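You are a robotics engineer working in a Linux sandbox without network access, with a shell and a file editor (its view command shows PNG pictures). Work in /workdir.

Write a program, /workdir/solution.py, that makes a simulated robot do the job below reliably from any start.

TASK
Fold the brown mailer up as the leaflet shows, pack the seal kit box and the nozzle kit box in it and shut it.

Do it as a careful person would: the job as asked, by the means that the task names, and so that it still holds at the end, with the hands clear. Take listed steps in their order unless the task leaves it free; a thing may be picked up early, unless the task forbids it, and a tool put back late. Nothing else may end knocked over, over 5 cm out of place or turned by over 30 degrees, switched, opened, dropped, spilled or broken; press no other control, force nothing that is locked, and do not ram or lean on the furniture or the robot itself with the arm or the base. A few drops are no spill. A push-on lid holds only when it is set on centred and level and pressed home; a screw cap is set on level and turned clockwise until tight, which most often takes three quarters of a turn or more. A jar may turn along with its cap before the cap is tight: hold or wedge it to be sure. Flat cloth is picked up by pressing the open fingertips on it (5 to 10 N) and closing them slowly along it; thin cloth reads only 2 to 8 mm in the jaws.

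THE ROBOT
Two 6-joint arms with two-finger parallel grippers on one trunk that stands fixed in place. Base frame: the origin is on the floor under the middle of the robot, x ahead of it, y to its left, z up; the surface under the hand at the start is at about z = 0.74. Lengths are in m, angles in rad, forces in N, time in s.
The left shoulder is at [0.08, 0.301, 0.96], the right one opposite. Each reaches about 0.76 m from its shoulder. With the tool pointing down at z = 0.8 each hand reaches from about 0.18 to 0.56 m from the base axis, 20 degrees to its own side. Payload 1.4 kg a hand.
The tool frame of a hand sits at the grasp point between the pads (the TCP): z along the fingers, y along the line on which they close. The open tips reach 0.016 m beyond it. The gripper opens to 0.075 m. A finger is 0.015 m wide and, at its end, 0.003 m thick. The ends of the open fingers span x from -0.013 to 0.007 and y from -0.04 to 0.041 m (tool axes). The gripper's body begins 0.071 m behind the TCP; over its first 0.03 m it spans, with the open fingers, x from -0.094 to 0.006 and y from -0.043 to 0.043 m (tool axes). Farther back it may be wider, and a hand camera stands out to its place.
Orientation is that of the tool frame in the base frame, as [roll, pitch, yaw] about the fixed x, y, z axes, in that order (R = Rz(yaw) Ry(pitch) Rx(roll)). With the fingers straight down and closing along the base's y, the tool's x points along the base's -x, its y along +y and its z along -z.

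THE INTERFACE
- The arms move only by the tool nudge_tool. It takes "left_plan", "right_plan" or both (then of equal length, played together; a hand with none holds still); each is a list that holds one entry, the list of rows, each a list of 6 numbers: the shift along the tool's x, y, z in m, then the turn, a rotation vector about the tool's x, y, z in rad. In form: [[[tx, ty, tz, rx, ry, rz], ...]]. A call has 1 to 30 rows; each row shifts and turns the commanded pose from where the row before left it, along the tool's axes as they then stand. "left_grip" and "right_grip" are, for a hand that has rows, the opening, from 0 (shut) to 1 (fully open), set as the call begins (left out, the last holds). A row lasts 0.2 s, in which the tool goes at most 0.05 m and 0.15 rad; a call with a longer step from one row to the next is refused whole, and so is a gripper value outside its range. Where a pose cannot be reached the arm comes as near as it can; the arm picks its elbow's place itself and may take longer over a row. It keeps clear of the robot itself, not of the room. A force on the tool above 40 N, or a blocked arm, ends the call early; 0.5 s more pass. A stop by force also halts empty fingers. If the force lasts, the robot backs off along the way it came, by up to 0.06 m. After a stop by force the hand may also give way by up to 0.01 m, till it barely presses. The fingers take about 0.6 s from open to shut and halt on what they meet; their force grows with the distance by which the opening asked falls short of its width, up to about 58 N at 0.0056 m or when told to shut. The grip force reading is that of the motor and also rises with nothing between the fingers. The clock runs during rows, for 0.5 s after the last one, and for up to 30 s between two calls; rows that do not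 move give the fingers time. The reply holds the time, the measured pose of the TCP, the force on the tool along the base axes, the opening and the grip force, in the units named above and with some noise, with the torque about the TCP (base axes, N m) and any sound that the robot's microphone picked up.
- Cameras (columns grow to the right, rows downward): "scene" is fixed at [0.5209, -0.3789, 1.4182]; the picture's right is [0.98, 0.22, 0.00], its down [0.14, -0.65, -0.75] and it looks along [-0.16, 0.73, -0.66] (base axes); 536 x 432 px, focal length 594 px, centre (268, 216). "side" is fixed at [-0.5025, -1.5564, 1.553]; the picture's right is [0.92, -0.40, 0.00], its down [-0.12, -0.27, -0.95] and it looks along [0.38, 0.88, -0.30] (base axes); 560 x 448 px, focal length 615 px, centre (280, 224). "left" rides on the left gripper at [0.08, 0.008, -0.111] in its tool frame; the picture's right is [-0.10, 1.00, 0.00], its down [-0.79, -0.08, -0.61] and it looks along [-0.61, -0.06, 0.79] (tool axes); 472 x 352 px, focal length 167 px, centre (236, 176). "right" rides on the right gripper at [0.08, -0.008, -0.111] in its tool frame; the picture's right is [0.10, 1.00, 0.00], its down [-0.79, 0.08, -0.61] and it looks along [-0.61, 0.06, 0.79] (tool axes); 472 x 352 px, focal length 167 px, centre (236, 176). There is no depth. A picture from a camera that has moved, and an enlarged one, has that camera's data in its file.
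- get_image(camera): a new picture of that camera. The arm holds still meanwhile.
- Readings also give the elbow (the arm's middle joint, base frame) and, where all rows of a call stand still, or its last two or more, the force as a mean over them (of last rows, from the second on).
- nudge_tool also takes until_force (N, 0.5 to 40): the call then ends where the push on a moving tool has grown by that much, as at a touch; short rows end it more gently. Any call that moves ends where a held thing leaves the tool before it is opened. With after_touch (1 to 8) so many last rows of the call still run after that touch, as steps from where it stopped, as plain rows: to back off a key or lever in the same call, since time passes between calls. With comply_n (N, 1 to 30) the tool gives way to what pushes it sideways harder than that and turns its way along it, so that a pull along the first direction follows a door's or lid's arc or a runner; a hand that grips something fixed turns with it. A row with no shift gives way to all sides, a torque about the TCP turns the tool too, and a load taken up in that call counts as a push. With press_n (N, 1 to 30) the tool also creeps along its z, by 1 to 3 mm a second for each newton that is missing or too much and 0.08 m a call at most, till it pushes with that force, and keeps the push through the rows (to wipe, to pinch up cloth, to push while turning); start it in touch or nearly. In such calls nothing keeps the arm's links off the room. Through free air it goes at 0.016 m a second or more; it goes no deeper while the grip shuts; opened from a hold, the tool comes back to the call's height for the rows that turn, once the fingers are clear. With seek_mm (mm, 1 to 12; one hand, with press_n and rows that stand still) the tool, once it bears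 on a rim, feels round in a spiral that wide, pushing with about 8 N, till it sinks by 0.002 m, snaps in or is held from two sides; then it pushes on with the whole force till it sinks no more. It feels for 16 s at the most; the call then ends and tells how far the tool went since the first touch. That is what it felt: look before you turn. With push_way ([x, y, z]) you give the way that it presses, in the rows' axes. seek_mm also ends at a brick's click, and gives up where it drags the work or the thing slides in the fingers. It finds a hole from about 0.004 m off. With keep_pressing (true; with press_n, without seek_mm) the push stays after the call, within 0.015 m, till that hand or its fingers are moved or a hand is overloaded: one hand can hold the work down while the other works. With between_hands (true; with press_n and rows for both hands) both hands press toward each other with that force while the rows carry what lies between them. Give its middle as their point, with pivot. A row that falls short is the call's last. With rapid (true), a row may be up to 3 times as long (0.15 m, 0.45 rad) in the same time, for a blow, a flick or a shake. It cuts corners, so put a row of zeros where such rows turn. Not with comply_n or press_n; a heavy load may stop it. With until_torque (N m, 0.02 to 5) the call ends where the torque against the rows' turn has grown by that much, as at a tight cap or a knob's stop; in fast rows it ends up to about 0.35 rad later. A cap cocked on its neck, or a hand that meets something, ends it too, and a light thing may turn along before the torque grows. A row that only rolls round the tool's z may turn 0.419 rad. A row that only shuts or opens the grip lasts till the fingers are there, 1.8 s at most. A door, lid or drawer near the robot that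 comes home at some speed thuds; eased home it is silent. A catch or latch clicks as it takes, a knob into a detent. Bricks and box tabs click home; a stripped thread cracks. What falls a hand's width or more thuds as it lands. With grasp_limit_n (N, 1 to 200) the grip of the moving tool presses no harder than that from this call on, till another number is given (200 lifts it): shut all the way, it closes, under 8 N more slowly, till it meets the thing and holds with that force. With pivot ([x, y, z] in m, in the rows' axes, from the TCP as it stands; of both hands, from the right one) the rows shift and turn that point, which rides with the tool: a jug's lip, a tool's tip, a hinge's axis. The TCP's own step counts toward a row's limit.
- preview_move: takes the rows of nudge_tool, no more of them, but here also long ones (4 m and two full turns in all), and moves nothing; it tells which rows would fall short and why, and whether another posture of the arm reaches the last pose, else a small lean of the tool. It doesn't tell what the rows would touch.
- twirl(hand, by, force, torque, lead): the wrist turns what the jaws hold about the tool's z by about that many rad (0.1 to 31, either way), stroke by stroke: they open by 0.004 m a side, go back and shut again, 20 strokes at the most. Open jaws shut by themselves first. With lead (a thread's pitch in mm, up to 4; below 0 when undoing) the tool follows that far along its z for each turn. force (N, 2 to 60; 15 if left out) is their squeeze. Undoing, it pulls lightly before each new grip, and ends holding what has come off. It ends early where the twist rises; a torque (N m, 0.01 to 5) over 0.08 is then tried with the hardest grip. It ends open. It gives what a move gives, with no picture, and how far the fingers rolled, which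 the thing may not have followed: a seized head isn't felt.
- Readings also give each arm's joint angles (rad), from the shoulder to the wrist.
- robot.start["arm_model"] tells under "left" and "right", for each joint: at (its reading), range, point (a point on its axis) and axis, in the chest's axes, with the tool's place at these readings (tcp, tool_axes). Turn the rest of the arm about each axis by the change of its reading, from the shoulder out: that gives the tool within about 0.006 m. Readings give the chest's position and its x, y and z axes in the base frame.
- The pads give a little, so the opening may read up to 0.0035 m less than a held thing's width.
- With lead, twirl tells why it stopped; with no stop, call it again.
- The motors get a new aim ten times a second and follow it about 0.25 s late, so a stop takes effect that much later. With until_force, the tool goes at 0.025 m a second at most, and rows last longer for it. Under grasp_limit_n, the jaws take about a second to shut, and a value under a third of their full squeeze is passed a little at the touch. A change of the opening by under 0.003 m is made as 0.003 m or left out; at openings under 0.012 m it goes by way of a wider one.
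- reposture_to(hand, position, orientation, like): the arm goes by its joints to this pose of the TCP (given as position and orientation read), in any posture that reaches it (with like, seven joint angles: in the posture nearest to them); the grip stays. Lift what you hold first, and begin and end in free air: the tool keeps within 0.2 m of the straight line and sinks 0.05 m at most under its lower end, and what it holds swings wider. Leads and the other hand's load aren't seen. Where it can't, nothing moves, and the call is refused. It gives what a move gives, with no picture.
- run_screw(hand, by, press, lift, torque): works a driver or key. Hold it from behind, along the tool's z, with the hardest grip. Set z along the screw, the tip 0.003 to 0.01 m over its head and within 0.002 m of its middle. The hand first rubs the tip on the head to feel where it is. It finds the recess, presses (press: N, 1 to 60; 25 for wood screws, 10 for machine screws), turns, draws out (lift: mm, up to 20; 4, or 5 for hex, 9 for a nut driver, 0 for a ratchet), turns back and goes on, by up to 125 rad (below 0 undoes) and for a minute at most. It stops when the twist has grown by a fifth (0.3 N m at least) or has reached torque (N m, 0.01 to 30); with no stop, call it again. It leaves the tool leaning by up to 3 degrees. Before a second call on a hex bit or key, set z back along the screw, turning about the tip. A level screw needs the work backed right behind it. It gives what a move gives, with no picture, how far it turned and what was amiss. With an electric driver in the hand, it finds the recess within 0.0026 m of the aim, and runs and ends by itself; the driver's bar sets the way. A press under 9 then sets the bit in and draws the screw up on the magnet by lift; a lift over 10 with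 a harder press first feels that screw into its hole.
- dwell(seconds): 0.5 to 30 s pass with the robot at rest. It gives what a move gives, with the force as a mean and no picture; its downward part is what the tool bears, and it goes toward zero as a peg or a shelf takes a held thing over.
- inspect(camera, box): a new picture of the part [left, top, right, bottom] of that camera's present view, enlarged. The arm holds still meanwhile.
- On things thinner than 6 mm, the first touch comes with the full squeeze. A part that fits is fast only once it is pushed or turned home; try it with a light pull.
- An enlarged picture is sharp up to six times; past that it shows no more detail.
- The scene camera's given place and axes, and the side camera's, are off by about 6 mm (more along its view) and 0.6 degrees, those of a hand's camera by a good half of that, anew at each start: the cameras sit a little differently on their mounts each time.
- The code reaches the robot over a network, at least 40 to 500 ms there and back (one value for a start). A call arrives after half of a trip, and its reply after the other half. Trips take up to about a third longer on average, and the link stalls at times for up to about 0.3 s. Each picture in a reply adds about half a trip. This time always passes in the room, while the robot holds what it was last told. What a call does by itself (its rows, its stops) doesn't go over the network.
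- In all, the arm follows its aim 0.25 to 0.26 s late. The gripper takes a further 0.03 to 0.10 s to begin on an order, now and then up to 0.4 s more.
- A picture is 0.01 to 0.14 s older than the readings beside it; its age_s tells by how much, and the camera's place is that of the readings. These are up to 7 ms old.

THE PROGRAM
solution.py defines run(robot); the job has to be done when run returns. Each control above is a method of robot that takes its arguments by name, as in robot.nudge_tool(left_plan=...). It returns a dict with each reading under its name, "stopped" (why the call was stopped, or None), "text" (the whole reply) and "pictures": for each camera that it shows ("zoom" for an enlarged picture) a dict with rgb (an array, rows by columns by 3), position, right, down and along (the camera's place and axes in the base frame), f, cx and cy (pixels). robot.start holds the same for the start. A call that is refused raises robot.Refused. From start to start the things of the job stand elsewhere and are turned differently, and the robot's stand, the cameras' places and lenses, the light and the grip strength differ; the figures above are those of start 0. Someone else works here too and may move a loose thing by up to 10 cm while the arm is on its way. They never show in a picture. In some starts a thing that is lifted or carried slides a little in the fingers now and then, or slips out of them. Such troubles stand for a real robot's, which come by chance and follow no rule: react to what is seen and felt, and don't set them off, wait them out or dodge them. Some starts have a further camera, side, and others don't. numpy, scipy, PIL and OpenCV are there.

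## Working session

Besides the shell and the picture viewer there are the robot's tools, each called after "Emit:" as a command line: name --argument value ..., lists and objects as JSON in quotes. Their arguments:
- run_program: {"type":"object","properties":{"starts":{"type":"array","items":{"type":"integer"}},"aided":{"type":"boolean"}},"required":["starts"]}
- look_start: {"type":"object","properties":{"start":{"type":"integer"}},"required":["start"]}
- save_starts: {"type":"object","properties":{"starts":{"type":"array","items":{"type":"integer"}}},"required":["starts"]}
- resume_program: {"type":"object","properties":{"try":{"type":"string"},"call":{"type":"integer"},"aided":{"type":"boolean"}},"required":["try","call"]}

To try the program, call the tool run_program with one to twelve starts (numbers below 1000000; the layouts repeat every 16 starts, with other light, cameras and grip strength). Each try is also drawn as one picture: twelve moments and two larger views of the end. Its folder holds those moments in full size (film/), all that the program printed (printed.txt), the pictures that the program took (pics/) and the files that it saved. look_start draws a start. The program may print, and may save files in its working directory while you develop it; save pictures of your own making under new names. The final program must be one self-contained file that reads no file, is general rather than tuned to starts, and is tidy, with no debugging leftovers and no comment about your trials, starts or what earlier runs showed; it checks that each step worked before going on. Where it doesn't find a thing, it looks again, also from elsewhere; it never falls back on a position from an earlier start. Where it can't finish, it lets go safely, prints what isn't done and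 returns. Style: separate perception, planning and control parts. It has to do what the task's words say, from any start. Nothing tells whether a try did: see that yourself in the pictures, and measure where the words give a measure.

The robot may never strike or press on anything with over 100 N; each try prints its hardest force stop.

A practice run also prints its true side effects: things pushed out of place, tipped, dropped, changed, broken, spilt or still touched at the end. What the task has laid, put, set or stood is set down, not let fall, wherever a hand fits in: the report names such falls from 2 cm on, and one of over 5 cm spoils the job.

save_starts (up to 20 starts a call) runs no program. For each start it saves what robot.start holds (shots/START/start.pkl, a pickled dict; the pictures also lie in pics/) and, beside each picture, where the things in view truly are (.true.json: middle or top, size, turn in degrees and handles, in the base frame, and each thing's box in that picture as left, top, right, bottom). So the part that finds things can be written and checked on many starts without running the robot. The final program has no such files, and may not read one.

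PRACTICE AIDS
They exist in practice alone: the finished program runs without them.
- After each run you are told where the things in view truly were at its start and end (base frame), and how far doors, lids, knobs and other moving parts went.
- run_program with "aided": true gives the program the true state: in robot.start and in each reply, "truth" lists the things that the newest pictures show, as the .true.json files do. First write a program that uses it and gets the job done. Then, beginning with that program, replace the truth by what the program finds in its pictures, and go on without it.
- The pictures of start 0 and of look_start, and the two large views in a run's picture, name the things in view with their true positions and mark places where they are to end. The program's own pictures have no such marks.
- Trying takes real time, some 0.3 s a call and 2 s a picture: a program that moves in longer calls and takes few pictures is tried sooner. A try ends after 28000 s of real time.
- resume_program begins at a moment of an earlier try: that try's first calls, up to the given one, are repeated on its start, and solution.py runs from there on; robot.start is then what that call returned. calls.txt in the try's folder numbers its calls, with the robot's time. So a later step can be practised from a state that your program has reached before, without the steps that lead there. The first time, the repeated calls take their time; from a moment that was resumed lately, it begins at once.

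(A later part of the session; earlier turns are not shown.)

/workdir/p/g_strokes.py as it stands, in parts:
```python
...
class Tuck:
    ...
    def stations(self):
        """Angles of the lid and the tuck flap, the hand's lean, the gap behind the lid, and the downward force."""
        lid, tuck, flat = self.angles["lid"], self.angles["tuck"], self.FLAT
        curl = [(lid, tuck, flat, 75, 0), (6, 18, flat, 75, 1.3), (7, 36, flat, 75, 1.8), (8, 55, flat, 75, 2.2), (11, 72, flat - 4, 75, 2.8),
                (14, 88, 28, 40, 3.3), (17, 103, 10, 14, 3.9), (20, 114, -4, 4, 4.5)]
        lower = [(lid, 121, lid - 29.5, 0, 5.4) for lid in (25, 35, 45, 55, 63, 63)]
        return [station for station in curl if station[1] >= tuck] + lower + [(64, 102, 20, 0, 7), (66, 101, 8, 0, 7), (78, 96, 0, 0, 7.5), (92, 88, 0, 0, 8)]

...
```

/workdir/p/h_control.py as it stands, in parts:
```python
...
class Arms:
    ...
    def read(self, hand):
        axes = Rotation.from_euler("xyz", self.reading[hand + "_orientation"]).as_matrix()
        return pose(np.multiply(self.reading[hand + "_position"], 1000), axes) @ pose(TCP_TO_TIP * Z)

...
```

View /workdir/w/a.png

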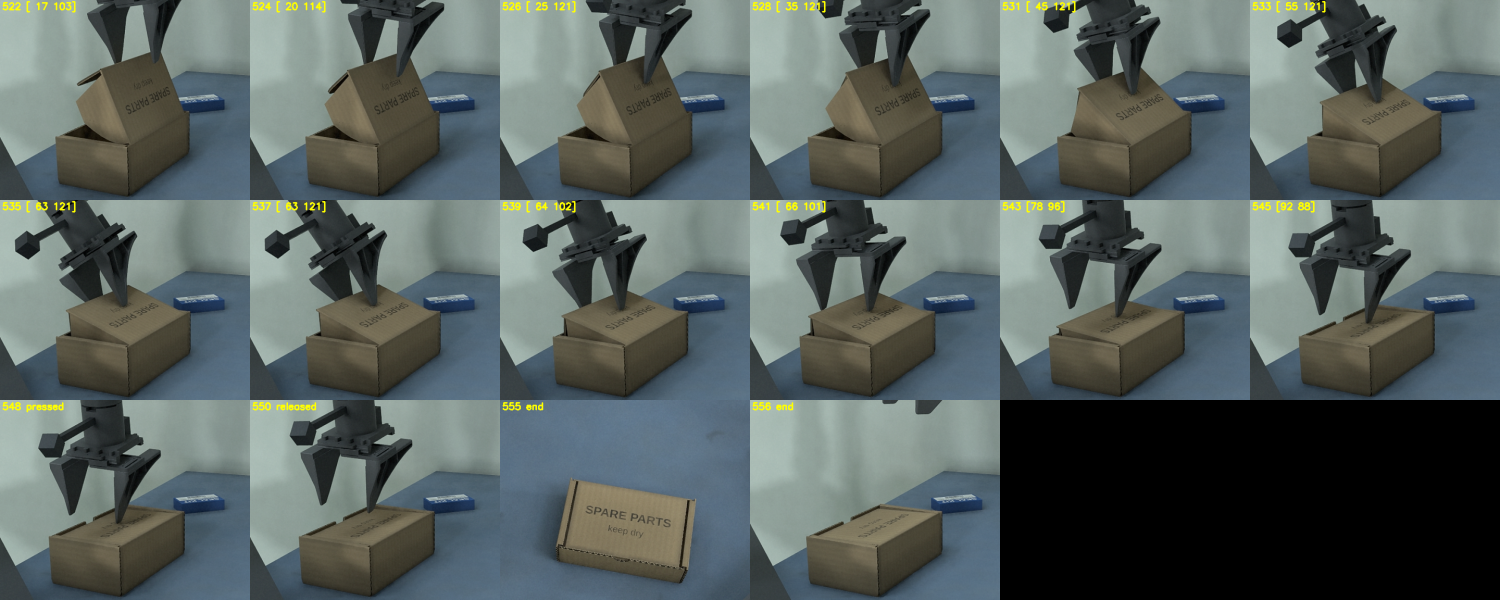

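```bash
cd /workdir
python3 - <<'E'
s=open('p/g_strokes.py').read()
s=s.replace("lower = [(lid, 121, lid - 29.5, 0, 5.4) for lid in (25, 35, 45, 55, 63, 63)]","lower = [(lid, 122, lid - 29, 0, force) for lid, force in ((25, 5), (35, 5), (45, 4.4), (55, 4.2), (63, 4.2))]")
s=s.replace("[(64, 102, 20, 0, 7), (66, 101, 8, 0, 7), (78, 96, 0, 0, 7.5), (92, 88, 0, 0, 8)]","[(64, 102, 20, 0, 5.5), (66, 101, 8, 0, 5.5), (78, 96, 0, 0, 6), (92, 88, 0, 0, 7)]")
open('p/g_strokes.py','w').write(s)
E
cp -r p w/p_ctx9; cat src/vis0.py src/cal.py; cat w/maps.py; ls src w
```

```text
import cv2
from scipy.optimize import least_squares
from scipy.ndimage import map_coordinates
TZ=.74
HALF=np.array([(0,271),(51.5,271),(58.8,269.3),(66,264.5),(70.6,257.5),(72.3,250),(72.3,214.5),(77.5,214.5),(77.5,208),
 (130.6,188.5),(130.6,159.5),(121.8,146.5),(113,136),(103.7,127.7),(92.5,120.7),(84,118.1),(77.5,117.6),(77.5,114.6),(85.3,114.6),(85.3,112.3),
 (107,111),(131.8,96.5),(131.8,58.7),(128,54.7),(131,53),(151.5,53),(151.5,48.6),(218.4,45.6),(218.4,10.5),(221.2,8),(221.2,-8),(218.4,-10.5),
 (218.4,-45.6),(151.5,-48.6),(151.5,-53),(131,-53),(128,-54.7),(131.8,-58.7),(131.8,-96.5),(107,-111),(85.3,-112.3),(85.3,-114.6),(11,-114.6),
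 (9.5,-109.1),(5.5,-105.1),(0,-103.6)])/1000
OUTLINE=np.vstack([HALF,HALF[-2:0:-1]*[-1,1]])
class Cam:
    def __init__(s,p):
        s.rgb=p['rgb']; s.f=p['f']; s.c=np.array([p['cx'],p['cy']])-.5; s.p=np.array(p['position'],float)
        U,_,V=np.linalg.svd(np.c_[p['right'],p['down'],p['along']]); s.R=U@V
    def proj(s,P,p=None,R=None):
        d=(P-(s.p if p is None else p))@(s.R if R is None else R)
        return s.c+s.f*d[...,:2]/np.maximum(d[...,2:],1e-3)
def samples(poly,step=.005):
    P=[];T=[]
    for a,b in zip(poly,np.roll(poly,-1,0)):
        L=np.linalg.norm(b-a)
        if L<.006: continue
        n=max(1,int((L-.003)/step))
        for t in (.0015+(np.arange(n)+.5)/n*(L-.003)): P.append(a+(b-a)*t/L);T.append((b-a)/L)
    return np.array(P),np.array(T)
def fit_flat(cam,M,Mp,ranges=(24,16,10,6,4,3,3)):
    """camera pose from the flat blank at pose (M, Mp)."""
    S,T=samples(OUTLINE); P=np.c_[S,np.full(len(S),.003)]@M.T+Mp; T=np.c_[T,0*T[:,0]]@M.T
    im=cam.rgb.astype('f4'); F=cv2.GaussianBlur(im[...,0]-im[...,2],(0,0),.6); G=im.sum(2)
    H,W=F.shape; p,R=cam.p.copy(),cam.R.copy()
    for rg in ranges:
        u=cam.proj(P,p,R); t=cam.proj(P+T*1e-4,p,R)-u; t/=np.linalg.norm(t,axis=1)[:,None]+1e-12; n=np.c_[t[:,1],-t[:,0]]
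        k=np.arange(-rg-2,rg+2.1,.5); q=u[:,None]+k[:,None]*n[:,None]
        v=map_coordinates(F,[q[...,1],q[...,0]],order=1,mode='nearest')
        g=v[:,:-4]-v[:,4:]; kk=k[2:-2]; g=g*((v[:,4:]<5)&(v[:,:-4]>10))
        i=np.clip((g*np.exp(-.5*(kk/rg)**2)).argmax(1),2,len(kk)-3); a=np.arange(len(u))
        gg=(v[:,:-4]-v[:,4:]); w=np.stack([np.maximum(gg[a,i+j],0)**2 for j in range(-2,3)],1)+1e-9
        d=kk[i]+(w@np.arange(-2,3)*.5)/w.sum(1)
        o=u+(d+3)[:,None]*n
        ok=(g[a,i]>20)&(u[:,0]>3)&(u[:,0]<W-4)&(u[:,1]>3)&(u[:,1]<H-4)&(map_coordinates(F,[o[:,1],o[:,0]],order=1)<-12)&((P-p)@R[:,2]>.02)
        tg=(u+d[:,None]*n)[ok]
        def res(x):
            return np.r_[((cam.proj(P[ok],p+x[:3],Rot.from_rotvec(x[3:]).as_matrix()@R)-tg)*n[ok]).sum(1),(p+x[:3]-cam.p)/.02]
        r=least_squares(res,np.zeros(6),loss='cauchy',f_scale=max(.5,rg/6),x_scale=.01)
        p=p+r.x[:3];R=Rot.from_rotvec(r.x[3:]).as_matrix()@R
    return p,R,int(ok.sum()),float(np.median(abs(r.fun)))
def grav(h,q):
    s=1 if h=='right' else -1
    p,R,pts=fk(h,q); A=Rz(s*q[0]); B=A@Ry(q[1]+q[2]+q[3]-np.pi)
    ax=np.array([[0,0,s],A[:,1],A[:,1],A[:,1],-s*B[:,0],s*R[:,2]])
    o=np.array([SH[h],pts[0],pts[1],pts[2],pts[3],pts[3]])
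    t=np.zeros(6)
    for m,c,k in [(1.2,(o[1]+o[2])/2,2),(1.0,(o[2]+o[3])/2,3),(.45,(o[3]+o[4])/2,4),(.4,o[4],5),(.7,p+R@[-.04,0,-.09],6)]:
        t[:k]+=(np.cross(c-o[:k],[0,0,-9.81*m])*ax[:k]).sum(1)
    return t
PRI=np.r_[[.05]*6,[.012]*3,[.015]*2,[.002]*2,[.001,.001,.003,.004],[.0015]*2,[.004]*3,[.006]*3]
MEAN=np.r_[[0]*6,[0]*3,0,-.012,-.0017,-.002,.0005,0,.004,.003,.002,.001,[0]*6]
HYS=np.array([.0018,.0006,.0006,.0006,.001,0])
class Model:
    def __init__(s,h): s.h=h; s.x=MEAN.copy(); s.tip=np.zeros(3)
    def true(s,q,x=None,t=None,mv=0):
        x=s.x if x is None else x; h=s.h; t=grav(h,q) if t is None else t
        q=q+x[:6]-HYS*mv; q[1:5]+=x[13:17]*(t[1:5]-[7,5,0,0]); q[3:5]+=x[17:19]*np.tanh(t[3:5]/.03)
        g=1 if h=='right' else -1
        A=Rx(x[9])@Ry(x[10])@Rz(g*q[0])
        B=A@Ry(q[1]+q[2]+q[3]-np.pi)
        p=SH[h]+x[6:9]+A@([.02,0,0]+Ry(q[1])@[0,0,L1+x[11]]+Ry(q[1]+q[2]-np.pi/2)@[.245+x[12],0,.06])+B@[0,0,-.074]
        R=B@Rx(-g*(q[4]-np.pi/2))@Rz(-g*q[5])@R0
        return p-R@(WT-s.tip),R
    def cam(s,q,x=None,t=None,mv=0):
        x=s.x if x is None else x; p,R=s.true(q,x,t,mv)
        return p+R@(s.cp+x[19:22]-s.tip),R@s.cR@Rot.from_rotvec(x[22:25]).as_matrix()
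    def fit(s,obs):
        """obs: (q, mv, cam p, cam R)"""
        T=[grav(s.h,o[0]) for o in obs]; tip=s.cR.T@-s.cp
        def res(v):
            r=[]
            for (q,mv,P,R),t in zip(obs,T):
                a,A=s.cam(q,MEAN+v*PRI,t,mv); r.append(np.r_[(a+A@tip-P-R@tip)*1000,Rot.from_matrix(A@R.T).as_rotvec()*200])
            return np.r_[np.ravel(r)/.6,v]
        r=least_squares(res,np.zeros(len(PRI))); s.x=MEAN+r.x*PRI
        return r.fun[:6*len(obs)].reshape(-1,6)*.6
    def command(s,p,R,F=np.zeros(3)):
        """pose to command for the true pose"""
        cp,cR=p.copy(),R.copy()
        for _ in range(4):
            q,m=ik(s.h,cp,cR)
            a,A=s.true(q); b,B,_=fk(s.h,q); cp=b+p-a; cR=R@A.T@B
        if F.any():
            cp,cR,_=fk(s.h,q+jac(s.h,q).T@F/KP)
        return cp,cR,m
KP=np.array([80,80,80,10,10,10.])
def jac(h,q):
    s=1 if h=='right' else -1
    p,R,pts=fk(h,q); A=Rz(s*q[0]); B=A@Ry(q[1]+q[2]+q[3]-np.pi)
    ax=np.array([[0,0,s],A[:,1],A[:,1],A[:,1],-s*B[:,0],s*R[:,2]])
    o=np.array([SH[h],pts[0],pts[1],pts[2],pts[3],pts[3]])
    return np.cross(ax,p+R[:,2]*.014-o).T
exec(open('/workdir/w/lib.py').read())
import pickle,sys
sys.path.insert(0,'/workdir/w'); import truth
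out=[]
for i in range(16):
    s=pickle.load(open(f'/workdir/shots/{i}/start.pkl','rb'))
    x,y=np.meshgrid(np.arange(1000,-100,-4.),np.arange(750,-850,-4.),indexing='ij'); P=np.stack([x,y,x*0+740],-1)
    im=np.zeros(x.shape+(3,),'u1'); blue=np.zeros(x.shape,bool)
    for k in ('left','right','side','scene'):
        if k not in s['pictures']: continue
        p=s['pictures'][k]; d=(P-np.array(p['position'])*1000)@np.c_[p['right'],p['down'],p['along']]
        u=(p['cx']+p['f']*d[...,0]/d[...,2]).astype('f4'); v=(p['cy']+p['f']*d[...,1]/d[...,2]).astype('f4')
        w=cv2.remap(p['rgb'],u,v,cv2.INTER_LINEAR); ok=(d[...,2]>0)&(w.sum(2)>0); b=(w[...,2]>w[...,0]*1.2+5)
        ok&=(~blue)|b|(k=='scene')&(w[...,0]>w[...,2]*1.3); im[ok]=w[ok]; blue|=b&ok
    im=(255*(im/255.)**.7).astype('u1').copy()
    f=lambda x,y:(int((750-y)/4),int((1000-x)/4))
    for h in HANDS: cv2.circle(im,f(*SHOULDER[h][:2]),4,(255,0,0),-1); cv2.circle(im,f(*SHOULDER[h][:2]),535//4,(255,0,0),1)
    cv2.line(im,f(152,500),f(152,-500),(255,255,0),1); cv2.putText(im,str(i),(4,20),0,.7,(255,255,0),2)
    for n,t in truth.things(i).items():
        if 'centre' in t and 'mailer' not in n: cv2.circle(im,f(t['centre'][0]*1000,t['centre'][1]*1000),2,(0,255,0),-1)
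    out.append(im)
cv2.imwrite('/workdir/w/a.png',np.vstack([np.hstack(out[i:i+4]) for i in range(0,16,4)])[...,::-1])
src:
cal.py
geom.py
kin.py
rig.py
vis0.py
x1.py
x2.py
x3.py
x4.py
x5.py
x6.py
x7.py

w:
a.png
all_left.png
all_right.png
all_scene.png
all_side.png
b.png
cal.pkl
e1.py
fmap.py
geo.py
grip.py
k0.py
kits.py
leaf.png
lib.py
maps.py
models.pkl
ortho.png
ortho.py
ortho_raw.png
outline.py
p_ctx9
prev.pkl
probe_fit.py
probe_gen.py
probe_res.pkl
probes.pkl
t1.py
t2.py
t3.py
t4.py
t5.py
t6.py
t7.py
t8.py
truth.py
u1.py
u2.py
u3.py
u4.py
u5.py
u6.py
```

```bash
cd /workdir && wc -l p/*.py dev/harness.py && ls
```

```text
  175 p/a_base.py
  128 p/b_arm.py
   89 p/c_mailer.py
   39 p/d_calib.py
  259 p/f_plan.py
  365 p/g_strokes.py
  141 p/h_control.py
  269 p/j_job.py
  115 dev/harness.py
 1580 total
__pycache__
b.py
dev
dry.py
lg.sh
lg2.sh
mk.py
mk.sh
p
pics
runs
sh.py
shots
solution.py
src
start0
w
```

```bash
cd /workdir && cat p/a_base.py p/b_arm.py p/c_mailer.py p/d_calib.py
```

```text
"""Fold the brown mailer, pack the two kit boxes in it and shut it.

Parts: geometry (arms, mailer), perception, planning, control, and the job itself.
Lengths are in mm and angles in degrees, except for joint angles (rad) and at the robot's interface.
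A pose is a 4x4 matrix. A hand's pose has the tool's axes and sits midway between the fingertips.
"""
import itertools
import re
from dataclasses import dataclass, field, replace
from functools import cached_property, lru_cache

import cv2
import numpy as np
from scipy import ndimage
from scipy.optimize import least_squares
from scipy.spatial import ConvexHull, cKDTree
from scipy.spatial.transform import Rotation

HANDS = ("left", "right")
OTHER = {"left": "right", "right": "left"}
X, Y, Z = np.eye(3)
TABLE_Z = 740.0


class Trouble(Exception):
    """A step of the job cannot be done or did not work."""


# ======================================================================================
# Geometry: poses and solids. These functions take stacks of poses as well as single ones.
# ======================================================================================

def vec(*values):
    return np.array(values, float)


def unit(v):
    return v / np.linalg.norm(v, axis=-1, keepdims=True)


def sin(degrees):
    return np.sin(np.radians(degrees))


def cos(degrees):
    return np.cos(np.radians(degrees))


def wrap(degrees, period=360):
    return (degrees + period / 2) % period - period / 2


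def heading(degrees):
    return np.stack([cos(degrees), sin(degrees), np.zeros_like(degrees)], -1)


SKEW = np.cross(np.eye(3)[:, None], np.eye(3)).transpose(0, 2, 1).reshape(3, 9)


def rotation(axis, rad):
    """The pose of a turn about a unit axis through the origin."""
    k = (axis @ SKEW).reshape(np.shape(axis)[:-1] + (3, 3))
    rad = np.asarray(rad, float)[..., None, None]
    return pose(axes=np.eye(3) + np.sin(rad) * k + (1 - np.cos(rad)) * (k @ k))


def turn(axis, degrees):
    return rotation(axis, np.radians(degrees))


def from_rotvec(v):
    return pose(axes=cv2.Rodrigues(np.asarray(v, float))[0])


def to_rotvec(p):
    return Rotation.from_matrix(p[..., :3, :3]).as_rotvec()


def pose(point=(0, 0, 0), axes=np.eye(3)):
    result = np.zeros(np.broadcast_shapes(np.shape(point)[:-1], axes.shape[:-2]) + (4, 4))
    result[..., :3, :3], result[..., :3, 3], result[..., 3, 3] = axes[..., :3, :3], point, 1
    return result


def place_of(p):
    return p[..., :3, 3]


def inverse(p):
    return pose(axes=p.swapaxes(-1, -2)) @ pose(-place_of(p))


def apply(p, points):
    points = np.asarray(points)
    return points @ p[..., :3, :3].swapaxes(-1, -2) + (place_of(p) if points.ndim == 1 else p[..., None, :3, 3])


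def on_table(x, y, yaw):
    return pose(np.stack([x, y, np.full(np.shape(x), TABLE_Z)], -1), turn(Z, yaw))


def yaw_of(p):
    return np.degrees(np.arctan2(p[..., 1, 0], p[..., 0, 0]))


def blend(a, b, t):
    return pose(place_of(a + t * (b - a)), a @ from_rotvec(t * to_rotvec(inverse(a) @ b)))


def apart(a, b):
    """Distance and angle between two poses."""
    cosine = ((a * b)[..., :3, :3].sum((-1, -2)) - 1) / 2
    return np.linalg.norm(place_of(a - b), axis=-1), np.degrees(np.arccos(np.clip(cosine, -1, 1)))


def grid(*ranges):
    """Every combination of the given values, one array for each range."""
    return [values.ravel() for values in np.meshgrid(*(np.asarray(r, float) for r in ranges), indexing="ij")]


def along_edges(corners, step, closed=True):
    """Points on a polygon's edges, at most `step` apart."""
    corners = np.asarray(corners, float)
    ends = np.roll(corners, -1, 0) if closed else corners[1:]
    return np.vstack([np.linspace(a, b, int(np.linalg.norm(b - a) / step) + 1, endpoint=False)
                      for a, b in zip(corners, ends)])


def block(low, high):
    return np.array(list(itertools.product(*zip(low, high))), float)


def rod(start, end, radius):
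    start, end = vec(*start), vec(*end)
    way = unit(end - start)
    ring = apply(turn(way, np.arange(22.5, 360, 45)), unit(np.cross(way, X if abs(way[0]) < .8 else Y))) * radius * 1.05
    return np.vstack([start + ring, end + ring])


class Solid:
    """A union of convex pieces, with points on its edges and a table of distances around it."""

    def __init__(self, pieces, step, cell, reach):
        self.hulls, self.cell, self.reach = [ConvexHull(corners) for corners in pieces], cell, reach
        points = []
        for corners, hull in zip(pieces, self.hulls):
            points.append(corners[hull.vertices])
            for face, (simplex, neighbours) in enumerate(zip(hull.simplices, hull.neighbors)):
                for k, other in enumerate(neighbours):
                    if other > face and hull.equations[face, :3] @ hull.equations[other, :3] < .999:
                        points.append(along_edges(corners[np.delete(simplex, k)], step, False)[1:])
        self.points = np.unique(np.vstack(points).round(1), axis=0)
        self.low = self.points.min(0) - reach - cell

    @cached_property
    def table(self):
        x, y, z = np.ix_(*(np.arange(a, b + self.reach + 2 * self.cell, self.cell, dtype=np.float32)
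                           for a, b in zip(self.low, self.points.max(0))))
        table = np.float32(self.reach)
        for hull in self.hulls:
            piece = np.float32(-np.inf)
            for a, b, c, d in np.unique(hull.equations.round(4), axis=0).astype(np.float32):
                piece = np.maximum(piece, a * x + b * y + (c * z + d))
            table = np.minimum(table, piece)
        return table

    def distance(self, places, points):
        """Least signed distance of the points from the solid at each of its places, `reach` at the most."""
        if not len(points):
            return np.full(places.shape[:-2], float(self.reach))
        to_cells = (pose(self.cell / 2 - self.low) @ inverse(places))[..., :3, :].astype(np.float32) / self.cell
        cells = (to_cells @ np.c_[points, np.ones(len(points))].T.astype(np.float32)).astype(np.int32)
        return self.table.ravel()[np.ravel_multi_index(tuple(np.moveaxis(cells, -2, 0)), self.table.shape, "clip")].min(-1)


# ======================================================================================
# Geometry: the arms
# ======================================================================================

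SHOULDER = {"left": vec(60, 300, 960), "right": vec(60, -300, 960)}
MIRROR = {"left": -1, "right": 1}
UPPER_ARM, FOREARM, WRIST_DROP = 264.0, vec(245, 0, 60), 74.0
TCP_TO_TIP = 16.0
TIP_TO_WRIST = vec(-44, 0, -166.3 - TCP_TO_TIP)
TOOL_DOWN = turn(Y, 180)
JOINT_LOW = vec(-2.583, -1.535, .035, -1.535, .035, -2.059)
JOINT_HIGH = vec(3.019, 2.059, 3.054, 1.535, 3.106, 2.059)
JOINT_STIFFNESS = vec(80, 80, 80, 10, 10, 10) * 1000      # N mm / rad
FULL_OPENING = 75.0
TIP_HALF_WIDTH, TIP_THICKNESS = 6.0, 2.3


def links(hand, q, stretch=(0, 0)):
    """Poses of the upper arm, the forearm, the wrist and the hand at joint angles q."""
    s, q = MIRROR[hand], np.moveaxis(q, -1, 0)
    upper = pose(SHOULDER[hand]) @ rotation(Z, s * q[0]) @ pose(20 * X) @ rotation(Y, q[1])
    fore = upper @ pose((UPPER_ARM + stretch[0]) * Z) @ rotation(Y, q[2] - np.pi / 2)
    wrist = fore @ pose(FOREARM + stretch[1] * X) @ rotation(Y, q[3] - np.pi / 2) @ pose(-WRIST_DROP * Z)
    tool = wrist @ rotation(X, -s * (q[4] - np.pi / 2)) @ rotation(Z, -s * q[5]) @ TOOL_DOWN @ pose(-TIP_TO_WRIST)
    return upper, fore, wrist, tool


def forward(hand, q):
    return links(hand, q)[3]


def solve(hand, target):
    """Joint angles for a hand pose."""
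    s = MIRROR[hand]
    w = np.moveaxis(apply(target, TIP_TO_WRIST) - SHOULDER[hand], -1, 0)
    swing = np.arctan2(w[1], w[0])
    m = np.moveaxis(rotation(Z, -swing) @ target @ TOOL_DOWN, (-2, -1), (0, 1))
    lean, pitch, roll = -np.arcsin(np.clip(m[1, 2], -1, 1)), np.arctan2(m[0, 2], m[2, 2]), np.arctan2(m[1, 0], m[1, 1])
    out, up = np.hypot(w[0], w[1]) - 20 + WRIST_DROP * np.sin(pitch), w[2] + WRIST_DROP * np.cos(pitch)
    fore = np.linalg.norm(FOREARM)
    bend = np.arccos(np.clip((out ** 2 + up ** 2 - UPPER_ARM ** 2 - fore ** 2) / (2 * UPPER_ARM * fore), -1, 1))
    q1 = np.arctan2(out, up) - np.arctan2(fore * np.sin(bend), UPPER_ARM + fore * np.cos(bend))
    q2 = bend + np.arctan2(FOREARM[2], FOREARM[0])
    return np.stack([s * swing, q1, q2, pitch + np.pi - q1 - q2, np.pi / 2 - s * lean, -s * roll], -1)


def joint_margin(q):
    """How far the joints are from their limits and the elbow from straight (rad; below 0: out of reach)."""
    return np.minimum(np.minimum(q - JOINT_LOW, JOINT_HIGH - q).min(-1), (q[..., 2] - .45) / 2)


def joint_axes(hand, q):
    """Directions of the six joint axes, a point on each, and the hand's pose."""
    s = MIRROR[hand]
    upper, fore, wrist, tool = links(hand, q)
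    side = upper[:3, 1]
    axes = np.array([s * Z, side, side, side, -s * wrist[:3, 0], s * tool[:3, 2]])
    points = np.array([SHOULDER[hand], place_of(upper), place_of(fore), apply(fore, FOREARM), place_of(wrist), place_of(wrist)])
    return axes, points, tool


def give(hand, q, force, at, moment):
    """How far the soft joints yield when this point of the hand exerts this force, and the hand this moment."""
    axes, points, tool = joint_axes(hand, q)
    return (np.cross(axes, apply(tool, at) - points) @ force + axes @ moment) / JOINT_STIFFNESS


def gravity_torque(hand, q):
    """The joints' load in N m."""
    axes, o, tool = joint_axes(hand, q)
    masses = [(1.2, (o[1] + o[2]) / 2, 2), (1.0, (o[2] + o[3]) / 2, 3), (.45, (o[3] + o[4]) / 2, 4),
              (.4, o[4], 5), (.7, apply(tool, (-40, 0, -106)), 6)]
    torque = np.zeros(6)
    for mass, centre, carried_by in masses:
        lever = (centre - o[:carried_by]) / 1000
        torque[:carried_by] += 9.81 * mass * (lever[:, 0] * axes[:carried_by, 1] - lever[:, 1] * axes[:carried_by, 0])
    return torque


def finger_pieces():
    """A finger, its pad in the plane y = 0 and its back toward +y."""
    def slab(outline):
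        thickness = np.interp([-z for _, z in outline], [0, 31, 82], [TIP_THICKNESS, 7.5, 21])
        return np.array([(x, y, z) for (x, z), t in zip(outline, thickness) for y in (0, t)])
    return [slab([(6.3, 0), (-6, 0), (-31, -31), (6.3, -31)]),
            slab([(6.3, -31), (-31, -31), (-63, -63), (-63, -87), (6.3, -87)]),
            slab([(-63, -63), (-94, -73), (-94, -87), (-63, -87)])]


def palm_pieces(hand):
    y = -8 * MIRROR[hand]
    return [block((-94, -43, -117), (6, 43, -87)), rod((-44, 0, -116), (-44, 0, -211), 29),
            block((-94, -10, -146), (-73, 10, -116)), block((72, y - 14, -150), (102, y + 14, -120)),
            block((-15, y - 5, -146), (80, y + 5, -130))]


FINGER = Solid(finger_pieces(), 20, 1, 48)
PALM = {hand: Solid(palm_pieces(hand), 25, 2.5, 60) for hand in HANDS}
WRIST = Solid([rod((8, 0, 0), (70, 0, 0), 29), block((20, -30, 0), (50, 30, 74)), rod((0, -35, 74), (0, 35, 74), 32)], 25, 4, 76)
FORE = Solid([rod((0, -40, 0), (0, 40, 0), 40), rod((30, 0, 58), (245, 0, 60), 30)], 25, 4, 76)
TRUNK_FRONT, TRUNK_TOP = 152.0, 853.0


def finger_parts(tool, opening):
    """Solids with their places."""
    shift = pose(np.multiply.outer(opening / 2, Y))
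    return [(FINGER, tool @ shift), (FINGER, tool @ np.diag([1., -1, 1, 1]) @ shift)]


def arm_parts(hand, q, opening):
    """Two fingers, the palm, the wrist and the forearm."""
    _, fore, wrist, tool = links(hand, q)
    return finger_parts(tool, opening) + [(PALM[hand], tool), (WRIST, wrist), (FORE, fore)]


def parts_points(parts):
    return np.concatenate([apply(places, solid.points) for solid, places in parts], -2)


def arm_points(parts):
    """Points on the hand, and points on the wrist and forearm."""
    return parts_points(parts[:3]).reshape(-1, 3), parts_points(parts[3:]).reshape(-1, 3)


def parts_distance(parts, points):
    return np.min([solid.distance(places, points) for solid, places in parts], 0)




# ======================================================================================
# Geometry: the mailer
# Its frame lies on the table under the middle of the floor panel: x to the right, y toward the lid.
# ======================================================================================

BOARD = 3.0
HALF_DEPTH, WALL_HEIGHT = 51.5, 63.1
EAR_X, OUTER_X, TOP_X, INNER_X, INNER_END = 85.0, 88.0, 151.3, 158.0, 218.4
LID_Y, WING_X, TUCK_Y, TUCK_END = 114.6, 76.5, 214.0, 271.0
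SIDES = {"left": -1, "right": 1}


@dataclass
class Panel:
    """One stiff panel: its outline on the flat blank and the crease that joins it to its parent."""
    outline: np.ndarray
    parent: str = None
    hinge: tuple = (0, 0)
    outward: tuple = (0, 1)

    def __post_init__(self):
        self.outline = np.array(self.outline, float)
        if cv2.contourArea(self.outline.astype(np.float32), True) < 0:
            self.outline = self.outline[::-1]
        self.out, self.pivot = vec(*self.outward, 0), vec(*self.hinge, BOARD / 2)
        self.axis = np.cross(self.out, Z)
        lattice = np.stack(grid(*[np.arange(-120, 120, 6)] * 2), 1) @ turn(Z, 17)[:2, :2] + self.outline.mean(0)
        inside = [p for p in lattice if cv2.pointPolygonTest(self.outline.astype(np.float32), p, True) > 2]
        flat = np.vstack([along_edges(self.outline, 4), np.reshape(inside, (-1, 2))])
        self.points = np.c_[flat, np.full(len(flat), BOARD / 2)]

    def covers(self, points):
        """Whether these points of the flat blank lie within the panel's hull."""
        sides = ConvexHull(self.outline).equations
        return (points @ sides[:, :2].T + sides[:, 2] < 0).all(-1)

    def fold(self, angle):
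        return pose(self.pivot) @ turn(self.axis, angle) @ pose(-self.pivot)


def symmetric(half):
    return half + [(-x, y) for x, y in reversed(half)]


def make_panels():
    notch = [(11, -LID_Y), (9.5, -109.1), (5.5, -105.1), (.1, -103.6)]
    panels = {
        "floor": Panel(symmetric([(OUTER_X, -HALF_DEPTH), (OUTER_X, HALF_DEPTH)])),
        "front": Panel(symmetric([(85.3, -HALF_DEPTH), (85.3, -LID_Y)] + notch), "floor", (0, -HALF_DEPTH), (0, -1)),
        "back": Panel(symmetric([(85.3, HALF_DEPTH), (85.3, LID_Y), (77.5, LID_Y)]), "floor", (0, HALF_DEPTH)),
        "lid": Panel(symmetric([(77.5, LID_Y), (77.5, 117.6), (77.5, 208), (77.5, 214.5), (72.3, 214.5)]), "back", (0, LID_Y)),
        "tuck": Panel(symmetric([(72.3, 214.5), (72.3, 250), (70.6, 257.5), (66, 264.5), (58.8, 269.3),
                                 (51.5, TUCK_END)]), "lid", (0, TUCK_Y))}
    ear = vec((85.3, 54.7), (131.8, 54.7), (131.8, 96.5), (107, 111), (85.3, 112.3))
    wing = vec((77.5, 117.6), (84, 118.1), (92.5, 120.7), (103.7, 127.7), (113, 136), (121.8, 146.5),
               (130.6, 159.5), (130.6, 188.5), (77.5, 208))
    outer = vec((OUTER_X, -53), (TOP_X, -53), (TOP_X, -48.6), (TOP_X, 48.6), (TOP_X, 53), (OUTER_X, 53))
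    top = vec((TOP_X, -48.6), (INNER_X, -48.3), (INNER_X, 48.3), (TOP_X, 48.6))
    inner = vec((INNER_X, -48.3), (INNER_END, -45.6), (INNER_END, -10.5), (221.2, -8), (221.2, 8),
                (INNER_END, 10.5), (INNER_END, 45.6), (INNER_X, 48.3))
    for side, s in SIDES.items():
        for name, outline, parent, hinge_x in [
                ("front ear", ear * (1, -1), "front", EAR_X), ("back ear", ear, "back", EAR_X),
                ("wing", wing, "lid", WING_X), ("outer", outer, "floor", OUTER_X),
                ("top", top, side + " outer", TOP_X), ("inner", inner, side + " top", INNER_X)]:
            panels[f"{side} {name}"] = Panel(outline * (s, 1), parent, (s * hinge_x, 0), (s, 0))
    return panels


PANELS = make_panels()


def panel_poses(angles):
    """Where each panel of the flat blank has gone at these crease angles, in the mailer's frame."""
    poses = {"floor": np.eye(4)}
    for name, panel in PANELS.items():
        if panel.parent:
            angle = angles.get(name, 0)
            poses[name] = poses[panel.parent] @ panel.fold(angle) if angle else poses[panel.parent]
    return poses


def card_points(angles, names=PANELS):
    poses = panel_poses(angles)
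    return np.vstack([np.zeros((0, 3))] + [apply(poses[name], PANELS[name].points) for name in names])


# ======================================================================================
# Perception: where the hands truly are
# ======================================================================================

class ArmModel:
    """Maps an arm's readings to the true pose of its hand and camera, and true poses to commands.

    Parameters: joint offsets (6), shift (3) and tilt (2) of the shoulder, link lengths (2), sag per load (4),
    play in the wrist (2), shift (3) and turn (3) of the camera on its mount.
    """
    USUAL = np.r_[[0] * 10, -.012, -1.7, -2, .0005, 0, .004, .003, .002, .001, [0] * 6]
    SPREAD = np.r_[[.05] * 6, [12] * 3, [.015] * 2, 2, 2, .001, .001, .003, .004, .0015, .0015, [4] * 3, [.006] * 3]
    LAG = vec(.0018, .0006, .0006, .0006, .001, 0)

    def __init__(self, hand, mount):
        self.hand, self.mount, self.values = hand, mount, self.USUAL.copy()

    def tool(self, q, values=None, load=None):
        v = self.values if values is None else values
        load = gravity_torque(self.hand, q) if load is None else load
        q = q + v[:6]
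        q[..., 1:5] += v[13:17] * (load[..., 1:5] - (7, 5, 0, 0))
        q[..., 3:5] += v[17:19] * np.tanh(load[..., 3:5] / .03)
        base = pose(SHOULDER[self.hand] + v[6:9]) @ rotation(X, v[9]) @ rotation(Y, v[10]) @ pose(-SHOULDER[self.hand])
        return base @ links(self.hand, q, v[11:13])[3]

    def camera(self, q, values=None, load=None):
        v = self.values if values is None else values
        return self.tool(q, v, load) @ pose(v[19:22]) @ self.mount @ from_rotvec(v[22:25])

    def command(self, target):
        """The joint readings at which the hand is truly at this pose."""
        aim = target
        for _ in range(4):
            q = solve(self.hand, aim)
            aim = forward(self.hand, q) @ inverse(self.tool(q)) @ target
        return solve(self.hand, aim)
```

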